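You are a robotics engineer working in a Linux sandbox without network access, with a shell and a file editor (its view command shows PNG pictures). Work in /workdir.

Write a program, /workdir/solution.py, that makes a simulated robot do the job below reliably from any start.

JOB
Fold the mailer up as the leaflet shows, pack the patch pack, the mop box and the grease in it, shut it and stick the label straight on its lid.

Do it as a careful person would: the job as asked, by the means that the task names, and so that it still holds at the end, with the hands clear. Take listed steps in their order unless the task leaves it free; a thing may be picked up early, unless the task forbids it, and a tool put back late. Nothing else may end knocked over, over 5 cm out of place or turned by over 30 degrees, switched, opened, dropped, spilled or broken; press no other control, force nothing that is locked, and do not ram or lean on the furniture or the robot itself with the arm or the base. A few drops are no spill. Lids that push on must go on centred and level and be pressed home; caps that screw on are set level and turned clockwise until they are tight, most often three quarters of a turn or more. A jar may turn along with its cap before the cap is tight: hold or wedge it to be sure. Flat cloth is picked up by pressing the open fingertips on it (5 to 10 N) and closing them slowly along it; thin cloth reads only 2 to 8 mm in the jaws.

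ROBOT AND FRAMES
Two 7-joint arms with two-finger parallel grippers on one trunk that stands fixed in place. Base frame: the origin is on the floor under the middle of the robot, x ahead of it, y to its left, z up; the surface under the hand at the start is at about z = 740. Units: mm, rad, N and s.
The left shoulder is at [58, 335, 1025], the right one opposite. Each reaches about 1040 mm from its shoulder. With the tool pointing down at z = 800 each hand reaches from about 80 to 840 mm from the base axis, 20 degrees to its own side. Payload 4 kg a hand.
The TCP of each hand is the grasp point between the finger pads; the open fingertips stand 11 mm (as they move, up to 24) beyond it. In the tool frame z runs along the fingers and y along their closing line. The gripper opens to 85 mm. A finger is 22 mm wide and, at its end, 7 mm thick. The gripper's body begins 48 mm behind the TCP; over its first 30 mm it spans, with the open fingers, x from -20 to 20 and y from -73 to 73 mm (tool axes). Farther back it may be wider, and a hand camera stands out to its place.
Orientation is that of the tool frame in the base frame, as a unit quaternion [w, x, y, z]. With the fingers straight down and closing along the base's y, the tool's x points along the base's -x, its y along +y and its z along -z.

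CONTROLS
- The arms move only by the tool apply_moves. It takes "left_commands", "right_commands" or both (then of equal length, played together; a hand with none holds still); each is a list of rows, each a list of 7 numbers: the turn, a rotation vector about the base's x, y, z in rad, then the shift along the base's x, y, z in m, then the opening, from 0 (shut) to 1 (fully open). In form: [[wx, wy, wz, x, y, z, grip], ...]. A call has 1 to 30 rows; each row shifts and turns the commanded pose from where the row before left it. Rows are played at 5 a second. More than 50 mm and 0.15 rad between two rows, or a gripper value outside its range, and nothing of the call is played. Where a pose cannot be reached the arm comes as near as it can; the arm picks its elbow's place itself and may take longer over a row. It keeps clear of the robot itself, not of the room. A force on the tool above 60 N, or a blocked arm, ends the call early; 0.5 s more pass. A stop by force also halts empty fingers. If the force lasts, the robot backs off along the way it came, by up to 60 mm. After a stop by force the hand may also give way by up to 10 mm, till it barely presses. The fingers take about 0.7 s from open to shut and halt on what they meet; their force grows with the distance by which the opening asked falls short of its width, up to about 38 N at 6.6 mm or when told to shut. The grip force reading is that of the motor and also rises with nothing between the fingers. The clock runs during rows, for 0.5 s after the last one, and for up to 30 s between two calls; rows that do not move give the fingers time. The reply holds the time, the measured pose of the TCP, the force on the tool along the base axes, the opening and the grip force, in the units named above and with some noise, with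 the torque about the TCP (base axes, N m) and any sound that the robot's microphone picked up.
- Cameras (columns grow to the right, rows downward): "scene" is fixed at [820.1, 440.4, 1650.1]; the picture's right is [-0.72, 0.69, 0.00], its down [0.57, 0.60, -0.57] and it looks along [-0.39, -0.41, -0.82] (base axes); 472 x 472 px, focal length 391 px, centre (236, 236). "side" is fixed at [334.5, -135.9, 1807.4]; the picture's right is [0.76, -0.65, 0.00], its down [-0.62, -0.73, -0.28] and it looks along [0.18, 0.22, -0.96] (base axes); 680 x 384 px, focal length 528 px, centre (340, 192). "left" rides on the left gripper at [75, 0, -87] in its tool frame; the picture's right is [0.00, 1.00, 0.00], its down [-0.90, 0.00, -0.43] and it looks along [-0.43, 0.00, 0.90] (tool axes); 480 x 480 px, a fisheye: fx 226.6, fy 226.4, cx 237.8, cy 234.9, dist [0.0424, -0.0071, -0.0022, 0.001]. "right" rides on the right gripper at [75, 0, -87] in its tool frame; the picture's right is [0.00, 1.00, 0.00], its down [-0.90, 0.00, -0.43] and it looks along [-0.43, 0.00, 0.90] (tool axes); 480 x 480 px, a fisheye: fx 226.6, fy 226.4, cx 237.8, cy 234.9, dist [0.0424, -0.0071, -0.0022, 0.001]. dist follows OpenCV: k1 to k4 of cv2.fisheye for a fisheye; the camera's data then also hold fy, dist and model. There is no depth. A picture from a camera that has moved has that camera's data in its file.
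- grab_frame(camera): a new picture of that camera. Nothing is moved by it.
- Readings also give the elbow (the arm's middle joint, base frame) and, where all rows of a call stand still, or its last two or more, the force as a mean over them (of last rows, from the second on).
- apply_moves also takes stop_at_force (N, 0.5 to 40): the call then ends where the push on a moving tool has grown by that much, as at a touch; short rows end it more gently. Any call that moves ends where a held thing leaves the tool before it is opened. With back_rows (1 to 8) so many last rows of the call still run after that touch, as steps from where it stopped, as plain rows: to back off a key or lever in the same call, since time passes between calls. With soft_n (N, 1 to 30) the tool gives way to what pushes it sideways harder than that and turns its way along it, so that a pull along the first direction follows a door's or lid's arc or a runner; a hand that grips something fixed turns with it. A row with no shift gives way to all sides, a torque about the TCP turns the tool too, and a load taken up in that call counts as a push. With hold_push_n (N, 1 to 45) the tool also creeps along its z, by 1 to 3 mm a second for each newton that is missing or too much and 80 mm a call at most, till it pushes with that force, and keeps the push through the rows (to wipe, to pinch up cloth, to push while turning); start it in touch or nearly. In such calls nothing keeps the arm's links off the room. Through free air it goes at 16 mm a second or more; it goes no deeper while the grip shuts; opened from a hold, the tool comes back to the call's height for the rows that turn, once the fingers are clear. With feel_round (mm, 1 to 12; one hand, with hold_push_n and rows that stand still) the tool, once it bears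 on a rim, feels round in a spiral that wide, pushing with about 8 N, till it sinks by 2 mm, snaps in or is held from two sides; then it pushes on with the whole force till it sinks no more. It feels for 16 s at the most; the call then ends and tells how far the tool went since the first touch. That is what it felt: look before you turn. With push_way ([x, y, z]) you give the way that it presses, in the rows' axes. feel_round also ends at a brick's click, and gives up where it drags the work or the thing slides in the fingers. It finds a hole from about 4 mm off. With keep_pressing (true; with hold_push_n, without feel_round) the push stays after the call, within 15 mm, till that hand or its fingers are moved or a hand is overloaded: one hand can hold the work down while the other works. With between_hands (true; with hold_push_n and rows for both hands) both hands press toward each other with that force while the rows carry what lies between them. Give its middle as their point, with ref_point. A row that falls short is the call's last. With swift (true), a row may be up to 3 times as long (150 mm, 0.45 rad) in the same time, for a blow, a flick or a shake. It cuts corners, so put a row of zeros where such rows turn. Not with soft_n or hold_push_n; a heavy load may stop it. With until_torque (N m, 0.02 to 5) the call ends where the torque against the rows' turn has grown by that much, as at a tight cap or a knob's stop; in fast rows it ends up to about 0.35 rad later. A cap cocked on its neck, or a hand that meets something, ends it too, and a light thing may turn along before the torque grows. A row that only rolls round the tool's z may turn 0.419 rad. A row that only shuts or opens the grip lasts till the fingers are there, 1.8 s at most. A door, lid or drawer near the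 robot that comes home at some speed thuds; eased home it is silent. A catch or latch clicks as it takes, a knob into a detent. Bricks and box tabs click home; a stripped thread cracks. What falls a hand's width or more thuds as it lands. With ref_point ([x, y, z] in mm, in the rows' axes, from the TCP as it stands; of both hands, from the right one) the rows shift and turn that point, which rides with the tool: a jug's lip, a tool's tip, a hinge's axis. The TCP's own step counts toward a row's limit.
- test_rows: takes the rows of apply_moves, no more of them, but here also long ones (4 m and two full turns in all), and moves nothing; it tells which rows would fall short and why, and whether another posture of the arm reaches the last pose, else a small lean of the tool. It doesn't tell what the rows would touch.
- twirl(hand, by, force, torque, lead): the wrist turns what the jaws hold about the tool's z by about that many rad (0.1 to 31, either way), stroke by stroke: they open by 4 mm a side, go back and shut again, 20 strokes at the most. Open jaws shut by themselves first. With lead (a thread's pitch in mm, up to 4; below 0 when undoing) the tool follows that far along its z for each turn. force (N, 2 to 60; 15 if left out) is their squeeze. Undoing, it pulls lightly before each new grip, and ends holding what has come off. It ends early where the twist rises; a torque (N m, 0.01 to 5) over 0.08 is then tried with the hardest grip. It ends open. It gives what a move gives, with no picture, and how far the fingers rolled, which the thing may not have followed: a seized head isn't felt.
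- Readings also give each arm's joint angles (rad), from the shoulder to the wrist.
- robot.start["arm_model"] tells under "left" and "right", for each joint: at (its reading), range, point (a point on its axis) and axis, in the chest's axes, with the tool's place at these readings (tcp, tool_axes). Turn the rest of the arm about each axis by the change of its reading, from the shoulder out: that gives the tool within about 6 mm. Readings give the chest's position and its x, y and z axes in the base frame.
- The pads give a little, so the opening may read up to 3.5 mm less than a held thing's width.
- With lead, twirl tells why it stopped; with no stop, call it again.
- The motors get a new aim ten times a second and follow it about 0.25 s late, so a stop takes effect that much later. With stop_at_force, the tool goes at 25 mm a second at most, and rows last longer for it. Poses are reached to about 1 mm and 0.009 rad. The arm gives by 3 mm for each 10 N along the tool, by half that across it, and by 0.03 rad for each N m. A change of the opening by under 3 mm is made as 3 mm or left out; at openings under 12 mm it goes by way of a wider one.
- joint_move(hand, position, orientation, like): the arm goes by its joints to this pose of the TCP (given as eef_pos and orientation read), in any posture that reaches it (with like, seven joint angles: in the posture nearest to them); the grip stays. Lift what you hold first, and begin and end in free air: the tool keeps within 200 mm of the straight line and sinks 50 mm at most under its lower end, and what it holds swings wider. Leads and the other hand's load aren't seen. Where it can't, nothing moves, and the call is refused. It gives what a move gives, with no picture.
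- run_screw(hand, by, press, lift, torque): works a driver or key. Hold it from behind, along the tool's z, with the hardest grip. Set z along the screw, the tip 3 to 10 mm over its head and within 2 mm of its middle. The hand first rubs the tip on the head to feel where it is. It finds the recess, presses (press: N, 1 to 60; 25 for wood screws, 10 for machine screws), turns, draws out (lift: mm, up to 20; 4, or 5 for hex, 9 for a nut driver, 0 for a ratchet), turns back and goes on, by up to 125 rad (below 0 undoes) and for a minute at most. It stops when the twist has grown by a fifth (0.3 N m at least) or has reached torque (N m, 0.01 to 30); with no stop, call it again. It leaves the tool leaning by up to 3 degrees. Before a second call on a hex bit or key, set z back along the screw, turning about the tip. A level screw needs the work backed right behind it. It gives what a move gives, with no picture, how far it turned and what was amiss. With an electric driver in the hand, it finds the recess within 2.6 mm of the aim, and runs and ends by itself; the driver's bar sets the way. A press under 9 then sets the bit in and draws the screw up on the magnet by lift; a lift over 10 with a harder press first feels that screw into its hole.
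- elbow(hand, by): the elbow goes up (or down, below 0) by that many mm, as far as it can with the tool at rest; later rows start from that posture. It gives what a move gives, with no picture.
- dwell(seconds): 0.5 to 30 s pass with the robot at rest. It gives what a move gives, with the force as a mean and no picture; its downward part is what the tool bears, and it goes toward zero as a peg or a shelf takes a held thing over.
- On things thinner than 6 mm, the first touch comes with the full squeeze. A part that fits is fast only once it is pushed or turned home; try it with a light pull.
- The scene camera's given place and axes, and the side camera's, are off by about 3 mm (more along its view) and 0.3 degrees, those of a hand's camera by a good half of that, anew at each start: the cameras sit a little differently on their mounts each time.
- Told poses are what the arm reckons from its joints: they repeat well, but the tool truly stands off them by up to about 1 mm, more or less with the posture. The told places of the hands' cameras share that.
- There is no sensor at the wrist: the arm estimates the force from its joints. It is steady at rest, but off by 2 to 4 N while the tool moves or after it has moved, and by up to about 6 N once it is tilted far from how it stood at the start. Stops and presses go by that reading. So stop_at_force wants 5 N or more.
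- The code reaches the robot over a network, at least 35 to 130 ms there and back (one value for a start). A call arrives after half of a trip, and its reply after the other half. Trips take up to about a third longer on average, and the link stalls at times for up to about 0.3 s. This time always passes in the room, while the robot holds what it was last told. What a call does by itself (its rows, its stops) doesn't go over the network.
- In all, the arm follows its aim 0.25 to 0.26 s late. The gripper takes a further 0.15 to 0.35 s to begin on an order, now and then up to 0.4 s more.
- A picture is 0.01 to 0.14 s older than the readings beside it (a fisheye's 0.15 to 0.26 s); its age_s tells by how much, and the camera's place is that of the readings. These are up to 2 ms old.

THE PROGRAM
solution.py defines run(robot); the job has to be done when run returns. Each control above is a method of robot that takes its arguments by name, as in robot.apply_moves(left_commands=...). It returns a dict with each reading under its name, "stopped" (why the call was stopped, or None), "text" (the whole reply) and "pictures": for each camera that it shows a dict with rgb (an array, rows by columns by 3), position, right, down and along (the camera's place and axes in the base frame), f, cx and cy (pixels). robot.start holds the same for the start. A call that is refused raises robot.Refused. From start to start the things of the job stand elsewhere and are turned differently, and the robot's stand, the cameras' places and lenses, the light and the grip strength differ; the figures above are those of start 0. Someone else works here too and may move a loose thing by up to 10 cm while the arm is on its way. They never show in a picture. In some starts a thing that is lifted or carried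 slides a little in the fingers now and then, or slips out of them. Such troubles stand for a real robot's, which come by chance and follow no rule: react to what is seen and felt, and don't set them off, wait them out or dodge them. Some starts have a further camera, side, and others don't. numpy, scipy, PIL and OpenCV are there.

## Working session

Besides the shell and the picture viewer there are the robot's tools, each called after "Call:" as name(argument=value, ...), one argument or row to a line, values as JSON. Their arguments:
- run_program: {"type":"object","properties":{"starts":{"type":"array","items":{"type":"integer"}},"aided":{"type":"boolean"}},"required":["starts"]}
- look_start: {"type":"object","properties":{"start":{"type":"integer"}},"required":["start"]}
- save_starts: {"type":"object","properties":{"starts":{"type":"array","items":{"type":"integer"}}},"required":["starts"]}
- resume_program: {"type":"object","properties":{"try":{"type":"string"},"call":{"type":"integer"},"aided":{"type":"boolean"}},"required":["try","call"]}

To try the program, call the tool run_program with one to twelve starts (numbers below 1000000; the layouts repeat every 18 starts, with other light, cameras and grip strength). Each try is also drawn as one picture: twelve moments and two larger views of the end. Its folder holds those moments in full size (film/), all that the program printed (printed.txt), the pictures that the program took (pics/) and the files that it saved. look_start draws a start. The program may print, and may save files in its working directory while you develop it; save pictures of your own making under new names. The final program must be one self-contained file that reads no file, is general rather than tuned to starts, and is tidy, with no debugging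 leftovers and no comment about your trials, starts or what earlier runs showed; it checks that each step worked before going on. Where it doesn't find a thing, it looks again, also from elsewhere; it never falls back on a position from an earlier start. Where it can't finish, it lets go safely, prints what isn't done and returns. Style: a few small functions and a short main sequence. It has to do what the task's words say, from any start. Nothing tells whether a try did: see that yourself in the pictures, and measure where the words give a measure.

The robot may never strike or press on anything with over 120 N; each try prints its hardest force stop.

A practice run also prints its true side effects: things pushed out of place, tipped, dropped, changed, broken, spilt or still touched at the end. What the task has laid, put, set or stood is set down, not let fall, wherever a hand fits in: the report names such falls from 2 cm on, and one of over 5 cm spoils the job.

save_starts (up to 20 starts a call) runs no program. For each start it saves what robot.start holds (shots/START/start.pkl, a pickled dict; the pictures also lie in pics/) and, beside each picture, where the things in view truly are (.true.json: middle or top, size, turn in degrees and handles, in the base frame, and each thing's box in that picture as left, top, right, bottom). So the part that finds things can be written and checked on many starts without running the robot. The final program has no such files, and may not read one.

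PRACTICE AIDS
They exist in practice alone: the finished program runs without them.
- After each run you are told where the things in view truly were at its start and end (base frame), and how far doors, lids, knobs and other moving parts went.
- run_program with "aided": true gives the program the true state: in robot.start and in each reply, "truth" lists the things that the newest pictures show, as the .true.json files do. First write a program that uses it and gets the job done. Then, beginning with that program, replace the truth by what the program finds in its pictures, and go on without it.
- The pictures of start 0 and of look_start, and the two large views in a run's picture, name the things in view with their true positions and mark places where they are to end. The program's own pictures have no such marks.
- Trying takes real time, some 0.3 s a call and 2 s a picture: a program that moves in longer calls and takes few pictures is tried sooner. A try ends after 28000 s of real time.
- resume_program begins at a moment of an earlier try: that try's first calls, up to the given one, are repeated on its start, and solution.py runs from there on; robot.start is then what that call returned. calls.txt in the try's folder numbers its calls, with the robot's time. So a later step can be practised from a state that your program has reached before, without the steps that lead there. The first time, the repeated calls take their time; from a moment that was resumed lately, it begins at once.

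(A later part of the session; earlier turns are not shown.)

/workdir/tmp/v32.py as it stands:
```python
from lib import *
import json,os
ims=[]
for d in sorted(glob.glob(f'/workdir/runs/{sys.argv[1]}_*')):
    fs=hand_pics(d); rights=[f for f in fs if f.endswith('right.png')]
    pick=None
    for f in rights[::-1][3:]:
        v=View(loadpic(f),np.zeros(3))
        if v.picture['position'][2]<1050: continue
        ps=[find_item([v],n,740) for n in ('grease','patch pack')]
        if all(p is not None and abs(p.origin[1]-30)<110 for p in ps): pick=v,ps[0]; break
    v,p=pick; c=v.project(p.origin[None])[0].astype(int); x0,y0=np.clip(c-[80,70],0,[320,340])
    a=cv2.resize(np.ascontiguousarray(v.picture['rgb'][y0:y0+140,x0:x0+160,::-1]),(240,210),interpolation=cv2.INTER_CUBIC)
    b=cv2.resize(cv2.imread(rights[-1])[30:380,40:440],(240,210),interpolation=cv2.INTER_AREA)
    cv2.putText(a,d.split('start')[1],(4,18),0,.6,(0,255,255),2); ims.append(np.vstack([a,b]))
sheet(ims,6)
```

Call:
run_program(
  starts=[90,92,94,95,98,111],
)

```text
start 90: the program ran to its end; ended at 936 s after 444 calls; force stops 0; side effects: none; picture: runs/074_start90/film.png
truly, at the start (base frame, mm): mailer middle [537.0, 48.0, 741.0], turned -53.0 degrees; patch pack middle [417.0, 319.0, 749.0], turned 112.0 degrees; mailer inside top [540.0, 50.0, 743.0], turned -53.0 degrees; mop box middle [633.0, 348.0, 748.0], turned 144.0 degrees; grease middle [414.0, -311.0, 750.0], turned -138.0 degrees; label middle [647.0, -322.0, 816.0], turned -62.0 degrees; mailer left back ear middle [532.0, 194.0, 741.0], turned to 0.0 degrees (shut 90.0, open 0.0); mailer left outer wall middle [460.0, 150.0, 741.0], turned to -0.0 degrees (shut 90.0, open 0.0); mailer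 left wall top middle [440.0, 175.0, 741.0], turned to 0.0 degrees (shut 90.0, open 0.0); mailer left inner wall middle [421.0, 201.0, 741.0], turned to 0.0 degrees (shut 90.0, open 0.0); mailer right front ear middle [542.0, -98.0, 741.0], turned to -0.0 degrees (shut 90.0, open 0.0); mailer left lid wing middle [607.0, 237.0, 741.0], turned to 0.0 degrees (shut 90.0, open 0.0); mailer back wall middle [605.0, 100.0, 741.0], turned to -0.0 degrees (shut 90.0, open 0.0); mailer left front ear middle [397.0, 93.0, 741.0], turned to -0.0 degrees (shut 90.0, open 0.0); mailer right wall top middle [633.0, -79.0, 741.0], turned to 0.0 degrees (shut 90.0, open 0.0); mailer right inner wall middle [653.0, -105.0, 741.0], turned to 0.0 degrees (shut 90.0, open 0.0)
truly, at the end (base frame, mm): mailer middle [544.0, 68.0, 741.0], turned -91.0 degrees; patch pack middle [545.0, 119.0, 752.0], turned -2.0 degrees; mailer inside top [548.0, 68.0, 743.0], turned -91.0 degrees; mop box middle [544.0, 11.0, 751.0], turned 0.0 degrees; grease middle [548.0, 62.0, 753.0], turned -1.0 degrees; label middle [544.0, 47.0, 799.0], turned -90.0 degrees; mailer left wall top middle [545.0, 163.0, 799.0], turned to 92.1 degrees (shut 90.0, open 0.0); mailer left front ear middle [513.0, 163.0, 769.0], turned to 89.5 degrees (shut 90.0, open 0.0); mailer left lid wing middle [545.0, 154.0, 776.0], turned to 91.5 degrees (shut 90.0, open 0.0); mailer left outer wall middle [545.0, 166.0, 771.0], turned to 89.5 degrees (shut 90.0, open 0.0); mailer left inner wall middle [545.0, 159.0, 771.0], turned to 87.2 degrees (shut 90.0, open 0.0); mailer left back ear middle [576.0, 162.0, 769.0], turned to 89.5 degrees (shut 90.0, open 0.0); mailer lid middle [544.0, 68.0, 797.0], turned to 91.5 degrees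 (shut 90.0, open 0.0); mailer front wall middle [487.0, 68.0, 770.0], turned to 89.4 degrees (shut 90.0, open 0.0); mailer tuck flap middle [490.0, 68.0, 769.0], turned to 88.0 degrees (shut 90.0, open 0.0); mailer right wall top middle [543.0, -28.0, 799.0], turned to 92.2 degrees (shut 90.0, open 0.0)
truly, parts that move: mailer left back ear turns from 90 (shut) to 0 (open) degrees: 0 at the start, -27.8 to 149.4 on the way, 89.5 at the end; mailer left outer wall turns from 90 (shut) to 0 (open) degrees: -0 at the start, -0 to 90.5 on the way, 89.5 at the end; mailer left wall top turns from 90 (shut) to 0 (open) degrees: 0 at the start, 0 to 94 on the way, 92.1 at the end; mailer left inner wall turns from 90 (shut) to 0 (open) degrees: 0 at the start, 0 to 110.1 on the way, 87.2 at the end; mailer right front ear turns from 90 (shut) to 0 (open) degrees: -0 at the start, -1.7 to 151.8 on the way, 89.5 at the end; mailer left lid wing turns from 90 (shut) to 0 (open) degrees: 0 at the start, -12.2 to 161.3 on the way, 91.5 at the end; mailer back wall turns from 90 (shut) to 0 (open) degrees: -0 at the start, -0 to 148.1 on the way, 90.9 at the end; mailer left front ear turns from 90 (shut) to 0 (open) degrees: -0 at the start, -1.7 to 152.2 on the way, 89.5 at the end
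The mailer is folded, packed, shut and labelled.

start 92: the program ran to its end; ended at 964 s after 456 calls; force stops 0; side effects: none; picture: runs/074_start92/film.png
truly, at the start (base frame, mm): mailer middle [513.0, 12.0, 741.0], turned -86.0 degrees; patch pack middle [447.0, 342.0, 749.0], turned -74.0 degrees; mailer inside top [517.0, 12.0, 743.0], turned -86.0 degrees; mop box middle [642.0, 299.0, 748.0], turned 56.0 degrees; grease middle [442.0, -358.0, 750.0], turned 132.0 degrees; label middle [603.0, -298.0, 816.0], turned -112.0 degrees; mailer left wall top middle [503.0, 171.0, 742.0], turned to -0.0 degrees (shut 90.0, open 0.0); mailer left inner wall middle [501.0, 203.0, 742.0], turned to -0.0 degrees (shut 90.0, open 0.0); mailer left outer wall middle [505.0, 139.0, 741.0], turned to 0.0 degrees (shut 90.0, open 0.0); mailer left back ear middle [589.0, 136.0, 742.0], turned to 0.0 degrees (shut 90.0, open 0.0); mailer right inner wall middle [525.0, -180.0, 741.0], turned to 0.0 degrees (shut 90.0, open 0.0); mailer right wall top middle [523.0, -148.0, 741.0], turned to 0.0 degrees (shut 90.0, open 0.0); mailer left front ear middle [421.0, 126.0, 741.0], turned to -0.0 degrees (shut 90.0, open 0.0); mailer right outer wall middle [521.0, -116.0, 741.0], turned to -0.0 degrees (shut 90.0, open 0.0); mailer right front ear middle [436.0, -113.0, 741.0], turned to -0.0 degrees (shut 90.0, open 0.0); mailer right back ear middle [604.0, -103.0, 741.0], turned to 0.0 degrees (shut 90.0, open 0.0)
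truly, at the end (base frame, mm): mailer middle [543.0, 51.0, 741.0], turned -91.0 degrees; patch pack middle [548.0, 101.0, 752.0], turned 176.0 degrees; mailer inside top [547.0, 51.0, 743.0], turned -91.0 degrees; mop box middle [543.0, -9.0, 751.0], turned 179.0 degrees; grease middle [546.0, 43.0, 753.0], turned 179.0 degrees; label middle [544.0, 32.0, 799.0], turned -91.0 degrees; mailer left wall top middle [545.0, 146.0, 800.0], turned to 89.0 degrees (shut 90.0, open 0.0); mailer left front ear middle [513.0, 147.0, 769.0], turned to 89.5 degrees (shut 90.0, open 0.0); mailer left outer wall middle [545.0, 149.0, 771.0], turned to 89.5 degrees (shut 90.0, open 0.0); mailer left lid wing middle [545.0, 137.0, 776.0], turned to 91.8 degrees (shut 90.0, open 0.0); mailer left inner wall middle [545.0, 142.0, 771.0], turned to 90.3 degrees (shut 90.0, open 0.0); mailer left back ear middle [576.0, 145.0, 769.0], turned to 89.5 degrees (shut 90.0, open 0.0); mailer lid middle [544.0, 51.0, 797.0], turned to 91.5 degrees (shut 90.0, open 0.0); mailer right wall top middle [542.0, -44.0, 799.0], turned to 92.1 degrees (shut 90.0, open 0.0); label feeder middle [653.0, -318.0, 777.0], turned -112.0 degrees; mailer front wall middle [486.0, 52.0, 770.0], turned to 89.3 degrees (shut 90.0, open 0.0)
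truly, parts that move: mailer left wall top turns from 90 (shut) to 0 (open) degrees: -0 at the start, -0.1 to 94.4 on the way, 89 at the end; mailer left inner wall turns from 90 (shut) to 0 (open) degrees: -0 at the start, -0.1 to 111.8 on the way, 90.3 at the end; mailer left outer wall turns from 90 (shut) to 0 (open) degrees: 0 at the start, 0 to 90.5 on the way, 89.5 at the end; mailer left back ear turns from 90 (shut) to 0 (open) degrees: 0 at the start, -27.8 to 151.1 on the way, 89.5 at the end; mailer right inner wall turns from 90 (shut) to 0 (open) degrees: 0 at the start, 0 to 110.4 on the way, 87.2 at the end; mailer right wall top turns from 90 (shut) to 0 (open) degrees: 0 at the start, -0.4 to 99.8 on the way, 92.1 at the end; mailer left front ear turns from 90 (shut) to 0 (open) degrees: -0 at the start, -1 to 153.4 on the way, 89.5 at the end; mailer right outer wall turns from 90 (shut) to 0 (open) degrees: -0 at the start, -0 to 90.4 on the way, 89.5 at the end
The mailer is folded, packed, shut and labelled.

start 94: the program ran to its end; ended at 996 s after 467 calls; force stops 0; side effects: none; picture: runs/074_start94/film.png
truly, at the start (base frame, mm): mailer middle [433.0, 39.0, 741.0], turned -113.0 degrees; patch pack middle [564.0, 335.0, 749.0], turned -40.0 degrees; mailer inside top [437.0, 38.0, 743.0], turned -113.0 degrees; mop box middle [450.0, 368.0, 748.0], turned 4.0 degrees; grease middle [465.0, -180.0, 750.0], turned -40.0 degrees; label middle [463.0, -292.0, 816.0], turned -123.0 degrees; label feeder middle [507.0, -321.0, 777.0], turned -123.0 degrees; mailer right lid wing middle [546.0, -127.0, 741.0], turned to 0.0 degrees (shut 90.0, open 0.0); mailer right back ear middle [463.0, -104.0,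 741.0], turned to 0.0 degrees (shut 90.0, open 0.0); mailer left inner wall middle [509.0, 215.0, 741.0], turned to 0.0 degrees (shut 90.0, open 0.0); mailer left wall top middle [496.0, 186.0, 741.0], turned to 0.0 degrees (shut 90.0, open 0.0); mailer right inner wall middle [357.0, -136.0, 741.0], turned to 0.0 degrees (shut 90.0, open 0.0); mailer right wall top middle [370.0, -107.0, 741.0], turned to 0.0 degrees (shut 90.0, open 0.0); pitted paddle middle [415.0, 525.0, 778.0], turned -90.0 degrees; mailer right outer wall middle [382.0, -78.0, 741.0], turned to -0.0 degrees (shut 90.0, open 0.0); mailer left outer wall middle [483.0, 157.0, 741.0], turned to -0.0 degrees (shut 90.0, open 0.0)
truly, at the end (base frame, mm): mailer middle [544.0, 58.0, 741.0], turned -90.0 degrees; patch pack middle [549.0, 110.0, 752.0], turned 177.0 degrees; mailer inside top [548.0, 59.0, 743.0], turned -90.0 degrees; mop box middle [548.0, 2.0, 751.0], turned -178.0 degrees; label middle [546.0, 39.0, 799.0], turned -91.0 degrees; mailer left wall top middle [544.0, 154.0, 800.0], turned to 89.7 degrees (shut 90.0, open 0.0); label feeder middle [507.0, -321.0, 777.0], turned -123.0 degrees; mailer left front ear middle [512.0, 154.0, 769.0], turned to 89.5 degrees (shut 90.0, open 0.0); mailer left lid wing middle [545.0, 146.0, 776.0], turned to 89.8 degrees (shut 90.0, open 0.0); mailer left outer wall middle [544.0, 157.0, 771.0], turned to 89.5 degrees (shut 90.0, open 0.0); mailer left inner wall middle [544.0, 150.0, 771.0], turned to 89.5 degrees (shut 90.0, open 0.0); mailer left back ear middle [575.0, 154.0, 769.0], turned to 89.5 degrees (shut 90.0, open 0.0); mailer lid middle [545.0, 58.0, 797.0], turned to 91.5 degrees (shut 90.0, open 0.0); mailer right wall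 top middle [545.0, -37.0, 799.0], turned to 92.2 degrees (shut 90.0, open 0.0); mailer front wall middle [488.0, 58.0, 770.0], turned to 89.3 degrees (shut 90.0, open 0.0); mailer tuck flap middle [491.0, 58.0, 769.0], turned to 88.0 degrees (shut 90.0, open 0.0)
truly, parts that move: mailer right lid wing turns from 90 (shut) to 0 (open) degrees: 0 at the start, 0 to 157.8 on the way, 89.4 at the end; mailer right back ear turns from 90 (shut) to 0 (open) degrees: 0 at the start, -29.3 to 151.7 on the way, 89.5 at the end; mailer left inner wall turns from 90 (shut) to 0 (open) degrees: 0 at the start, 0 to 110.2 on the way, 89.5 at the end; mailer left wall top turns from 90 (shut) to 0 (open) degrees: 0 at the start, 0 to 98.5 on the way, 89.7 at the end; mailer right inner wall turns from 90 (shut) to 0 (open) degrees: 0 at the start, 0 to 107.2 on the way, 87.1 at the end; mailer right wall top turns from 90 (shut) to 0 (open) degrees: 0 at the start, -0.4 to 99.7 on the way, 92.2 at the end; mailer right outer wall turns from 90 (shut) to 0 (open) degrees: -0 at the start, -0 to 90.5 on the way, 89.5 at the end; mailer left outer wall turns from 90 (shut) to 0 (open) degrees: -0 at the start, -0 to 90.4 on the way, 89.5 at the end
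The mailer is folded, packed, shut and labelled.

start 95: the program ran to its end; ended at 1017 s after 463 calls; force stops 0; side effects: none; picture: runs/074_start95/film.png
truly, at the start (base frame, mm): mailer middle [472.0, 7.0, 741.0], turned -90.0 degrees; patch pack middle [482.0, 299.0, 749.0], turned -138.0 degrees; mailer inside top [476.0, 7.0, 743.0], turned -90.0 degrees; mop box middle [617.0, 242.0, 748.0], turned 76.0 degrees; grease middle [625.0, -383.0, 750.0], turned -116.0 degrees; label middle [710.0, -419.0, 816.0], turned -76.0 degrees; mailer left back ear middle [557.0, 127.0, 741.0], turned to 0.0 degrees (shut 90.0, open 0.0); mailer left outer wall middle [473.0, 135.0, 741.0], turned to -0.0 degrees (shut 90.0, open 0.0); mailer left wall top middle [473.0, 167.0, 741.0], turned to 0.0 degrees (shut 90.0, open 0.0); mailer left inner wall middle [473.0, 199.0, 741.0], turned to 0.0 degrees (shut 90.0, open 0.0); mailer left lid wing middle [643.0, 114.0, 741.0], turned to 0.0 degrees (shut 90.0, open 0.0); mailer left front ear middle [388.0, 128.0, 741.0], turned to -0.0 degrees (shut 90.0, open 0.0); mailer right inner wall middle [470.0, -184.0, 741.0], turned to 0.0 degrees (shut 90.0, open 0.0); mailer back wall middle [557.0, 7.0, 741.0], turned to -0.0 degrees (shut 90.0, open 0.0); mailer right wall top middle [471.0, -152.0, 741.0], turned to 0.0 degrees (shut 90.0, open 0.0); mailer right outer wall middle [471.0, -120.0, 741.0], turned to -0.0 degrees (shut 90.0, open 0.0)
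truly, at the end (base frame, mm): mailer middle [544.0, 1.0, 741.0], turned -91.0 degrees; patch pack middle [551.0, 53.0, 752.0], turned 176.0 degrees; mailer inside top [548.0, 1.0, 743.0], turned -91.0 degrees; mop box middle [548.0, -55.0, 751.0], turned -176.0 degrees; grease middle [547.0, -4.0, 753.0], turned 1.0 degrees; label middle [545.0, -18.0, 799.0], turned -91.0 degrees; mailer left wall top middle [545.0, 97.0, 799.0], turned to 91.9 degrees (shut 90.0, open 0.0); mailer right wall top middle [544.0, -94.0, 799.0], turned to 92.1 degrees (shut 90.0, open 0.0); mailer left front ear middle [513.0, 97.0, 769.0], turned to 89.5 degrees (shut 90.0, open 0.0); mailer left outer wall middle [545.0, 100.0, 771.0], turned to 89.5 degrees (shut 90.0, open 0.0); mailer right outer wall middle [543.0, -97.0, 771.0], turned to 89.5 degrees (shut 90.0, open 0.0); mailer left lid wing middle [546.0, 88.0, 776.0], turned to 91.1 degrees (shut 90.0, open 0.0); mailer right lid wing middle [544.0, -85.0, 776.0], turned to 90.7 degrees (shut 90.0, open 0.0); mailer left inner wall middle [545.0, 93.0, 771.0], turned to 87.4 degrees (shut 90.0, open 0.0); mailer right inner wall middle [544.0, -90.0, 771.0], turned to 87.2 degrees (shut 90.0, open 0.0); mailer right back ear middle [575.0, -94.0, 769.0], turned to 89.5 degrees (shut 90.0, open 0.0)
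truly, parts that move: mailer left back ear turns from 90 (shut) to 0 (open) degrees: 0 at the start, -26.3 to 147.9 on the way, 89.5 at the end; mailer left outer wall turns from 90 (shut) to 0 (open) degrees: -0 at the start, -0 to 90.5 on the way, 89.5 at the end; mailer left wall top turns from 90 (shut) to 0 (open) degrees: 0 at the start, 0 to 93.7 on the way, 91.9 at the end; mailer left inner wall turns from 90 (shut) to 0 (open) degrees: 0 at the start, 0 to 110.7 on the way, 87.4 at the end; mailer left lid wing turns from 90 (shut) to 0 (open) degrees: 0 at the start, -12.6 to 161.1 on the way, 91.1 at the end; mailer left front ear turns from 90 (shut) to 0 (open) degrees: -0 at the start, -0.8 to 153.6 on the way, 89.5 at the end; mailer right inner wall turns from 90 (shut) to 0 (open) degrees: 0 at the start, 0 to 110.2 on the way, 87.2 at the end; mailer back wall turns from 90 (shut) to 0 (open) degrees: -0 at the start, -0 to 147.2 on the way, 90.9 at the end
The mailer is folded, packed, shut and labelled.

start 98: the program ran to its end; ended at 974 s after 466 calls; force stops 0; side effects: none; picture: runs/074_start98/film.png
truly, at the start (base frame, mm): mailer middle [438.0, -82.0, 741.0], turned -77.0 degrees; patch pack middle [589.0, 193.0, 749.0], turned -118.0 degrees; mailer inside top [442.0, -81.0, 743.0], turned -77.0 degrees; mop box middle [450.0, 253.0, 748.0], turned 36.0 degrees; grease middle [409.0, -413.0, 750.0], turned 108.0 degrees; label middle [515.0, -357.0, 816.0], turned -72.0 degrees; label feeder middle [565.0, -340.0, 777.0], turned -72.0 degrees; mailer right inner wall middle [481.0, -269.0, 741.0], turned to 0.0 degrees (shut 90.0, open 0.0); mailer right wall top middle [474.0, -238.0, 741.0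], turned to 0.0 degrees (shut 90.0, open 0.0); mailer left back ear middle [494.0, 53.0, 741.0], turned to 0.0 degrees (shut 90.0, open 0.0); mailer left lid wing middle [580.0, 61.0, 741.0], turned to 0.0 degrees (shut 90.0, open 0.0); mailer right outer wall middle [466.0, -206.0, 741.0], turned to -0.0 degrees (shut 90.0, open 0.0); mailer left inner wall middle [396.0, 105.0, 741.0], turned to 0.0 degrees (shut 90.0, open 0.0); mailer left wall top middle [403.0, 74.0, 741.0], turned to 0.0 degrees (shut 90.0, open 0.0); mailer right back ear middle [547.0, -180.0, 741.0], turned to 0.0 degrees (shut 90.0, open 0.0); mailer left outer wall middle [410.0, 42.0, 741.0], turned to -0.0 degrees (shut 90.0, open 0.0)
truly, at the end (base frame, mm): mailer middle [545.0, 11.0, 741.0], turned -90.0 degrees; patch pack middle [553.0, 64.0, 752.0], turned -4.0 degrees; mailer inside top [549.0, 11.0, 743.0], turned -90.0 degrees; mop box middle [552.0, -46.0, 751.0], turned -176.0 degrees; grease middle [550.0, 5.0, 753.0], turned 180.0 degrees; label middle [545.0, -9.0, 799.0], turned -90.0 degrees; mailer left wall top middle [546.0, 106.0, 799.0], turned to 92.0 degrees (shut 90.0, open 0.0); label feeder middle [565.0, -340.0, 777.0], turned -72.0 degrees; mailer right wall top middle [544.0, -85.0, 799.0], turned to 92.6 degrees (shut 90.0, open 0.0); mailer left front ear middle [514.0, 106.0, 769.0], turned to 89.5 degrees (shut 90.0, open 0.0); mailer left outer wall middle [546.0, 109.0, 771.0], turned to 89.5 degrees (shut 90.0, open 0.0); mailer left lid wing middle [546.0, 97.0, 776.0], turned to 91.0 degrees (shut 90.0, open 0.0); mailer left inner wall middle [546.0, 102.0, 771.0], turned to 87.3 degrees (shut 90.0, open 0.0); mailer right front ear middle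 [512.0, -84.0, 769.0], turned to 89.5 degrees (shut 90.0, open 0.0); mailer right outer wall middle [544.0, -88.0, 771.0], turned to 89.5 degrees (shut 90.0, open 0.0); mailer left back ear middle [577.0, 105.0, 769.0], turned to 89.5 degrees (shut 90.0, open 0.0)
truly, parts that move: mailer right inner wall turns from 90 (shut) to 0 (open) degrees: 0 at the start, 0 to 107 on the way, 86.7 at the end; mailer right wall top turns from 90 (shut) to 0 (open) degrees: 0 at the start, -0.4 to 99.7 on the way, 92.6 at the end; mailer left back ear turns from 90 (shut) to 0 (open) degrees: 0 at the start, -24.9 to 148 on the way, 89.5 at the end; mailer left lid wing turns from 90 (shut) to 0 (open) degrees: 0 at the start, -12.1 to 159.3 on the way, 91 at the end; mailer right outer wall turns from 90 (shut) to 0 (open) degrees: -0 at the start, -0 to 90.4 on the way, 89.5 at the end; mailer left inner wall turns from 90 (shut) to 0 (open) degrees: 0 at the start, -0.1 to 103.2 on the way, 87.3 at the end; mailer left wall top turns from 90 (shut) to 0 (open) degrees: 0 at the start, 0 to 93.3 on the way, 92 at the end; mailer right back ear turns from 90 (shut) to 0 (open) degrees: 0 at the start, -24.9 to 149.5 on the way, 89.5 at the end
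The mailer is folded, packed, shut and labelled.

start 111: the program ran to its end; ended at 1002 s after 483 calls; force stops 0; side effects: none; picture: runs/074_start111/film.png
truly, at the start (base frame, mm): mailer middle [700.0, 22.0, 741.0], turned 108.0 degrees; patch pack middle [473.0, 372.0, 749.0], turned 90.0 degrees; mailer inside top [696.0, 20.0, 743.0], turned 108.0 degrees; mop box middle [494.0, 198.0, 748.0], turned 158.0 degrees; grease middle [508.0, -207.0, 750.0], turned 6.0 degrees; label middle [618.0, -292.0, 816.0], turned -97.0 degrees; label feeder middle [671.0, -298.0, 777.0], turned -97.0 degrees; mailer left lid wing middle [571.0, -134.0, 741.0], turned to 0.0 degrees (shut 90.0, open 0.0); mailer right inner wall middle [641.0, 204.0, 741.0], turned to 0.0 degrees (shut 90.0, open 0.0); mailer right back ear middle [583.0, 110.0, 741.0], turned to 0.0 degrees (shut 90.0, open 0.0); mailer right lid wing middle [505.0, 73.0, 741.0], turned to 0.0 degrees (shut 90.0, open 0.0); mailer right wall top middle [651.0, 174.0, 741.0], turned to 0.0 degrees (shut 90.0, open 0.0); mailer tuck flap middle [462.0, -55.0, 741.0], turned to -0.0 degrees (shut 90.0, open 0.0); mailer right outer wall middle [661.0, 143.0, 741.0], turned to -0.0 degrees (shut 90.0, open 0.0); mailer left back ear middle [656.0, -118.0, 741.0], turned to 0.0 degrees (shut 90.0, open 0.0); mailer lid middle [539.0, -30.0, 741.0], turned to -0.0 degrees (shut 90.0, open 0.0)
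truly, at the end (base frame, mm): mailer middle [544.0, 48.0, 741.0], turned -90.0 degrees; patch pack middle [545.0, 102.0, 752.0], turned -2.0 degrees; mailer inside top [548.0, 48.0, 743.0], turned -90.0 degrees; mop box middle [547.0, -7.0, 751.0], turned 2.0 degrees; label middle [546.0, 29.0, 799.0], turned -91.0 degrees; mailer left wall top middle [544.0, 143.0, 800.0], turned to 89.2 degrees (shut 90.0, open 0.0); mailer left front ear middle [512.0, 143.0, 769.0], turned to 89.5 degrees (shut 90.0, open 0.0); mailer left lid wing middle [545.0, 135.0, 776.0], turned to 90.1 degrees (shut 90.0, open 0.0); mailer left outer wall middle [544.0, 146.0, 771.0], turned to 89.5 degrees (shut 90.0, open 0.0); mailer left inner wall middle [544.0, 139.0, 771.0], turned to 90.1 degrees (shut 90.0, open 0.0); mailer right wall top middle [543.0, -48.0, 799.0], turned to 92.1 degrees (shut 90.0, open 0.0); mailer lid middle [544.0, 48.0, 797.0], turned to 91.5 degrees (shut 90.0, open 0.0); label feeder middle [671.0, -298.0, 777.0], turned -97.0 degrees; mailer right outer wall middle [543.0, -51.0, 771.0], turned to 89.5 degrees (shut 90.0, open 0.0); mailer right front ear middle [512.0, -47.0, 769.0], turned to 89.5 degrees (shut 90.0, open 0.0); mailer front wall middle [487.0, 48.0, 770.0], turned to 89.3 degrees (shut 90.0, open 0.0)
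truly, parts that move: mailer left lid wing turns from 90 (shut) to 0 (open) degrees: 0 at the start, -10.4 to 157.1 on the way, 90.1 at the end; mailer right inner wall turns from 90 (shut) to 0 (open) degrees: 0 at the start, 0 to 107.4 on the way, 87.2 at the end; mailer right back ear turns from 90 (shut) to 0 (open) degrees: 0 at the start, -26.5 to 150.9 on the way, 89.5 at the end; mailer right lid wing turns from 90 (shut) to 0 (open) degrees: 0 at the start, 0 to 162.1 on the way, 92.1 at the end; mailer right wall top turns from 90 (shut) to 0 (open) degrees: 0 at the start, -0.4 to 99.9 on the way, 92.1 at the end; mailer tuck flap turns from 90 (shut) to 0 (open) degrees: -0 at the start, -0 to 123.5 on the way, 88 at the end; mailer right outer wall turns from 90 (shut) to 0 (open) degrees: -0 at the start, -0 to 90.4 on the way, 89.5 at the end; mailer left back ear turns from 90 (shut) to 0 (open) degrees: 0 at the start, -26.5 to 149.4 on the way, 89.5 at the end
The mailer is folded, packed, shut and labelled.
```

```bash
cd /workdir/tmp && python3 v32.py 074; cd /workdir && cmp solution.py runs/074_start111/solution.py && echo same; grep -h -c Interrupted runs/07[234]_*/printed.txt | tr '\n' ' '; grep -n '#' solution.py | grep -v -- '-----'
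```

```text
same
1 0 0 0 0 0 0 0 0 0 1 1 0 0 0 0 0 0 
```

View /workdir/tmp/a.png

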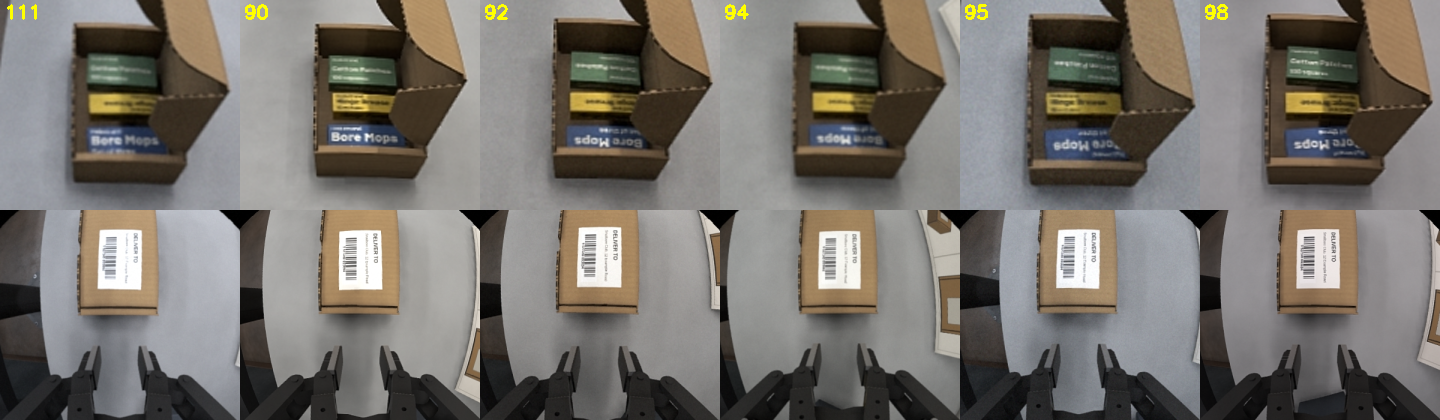

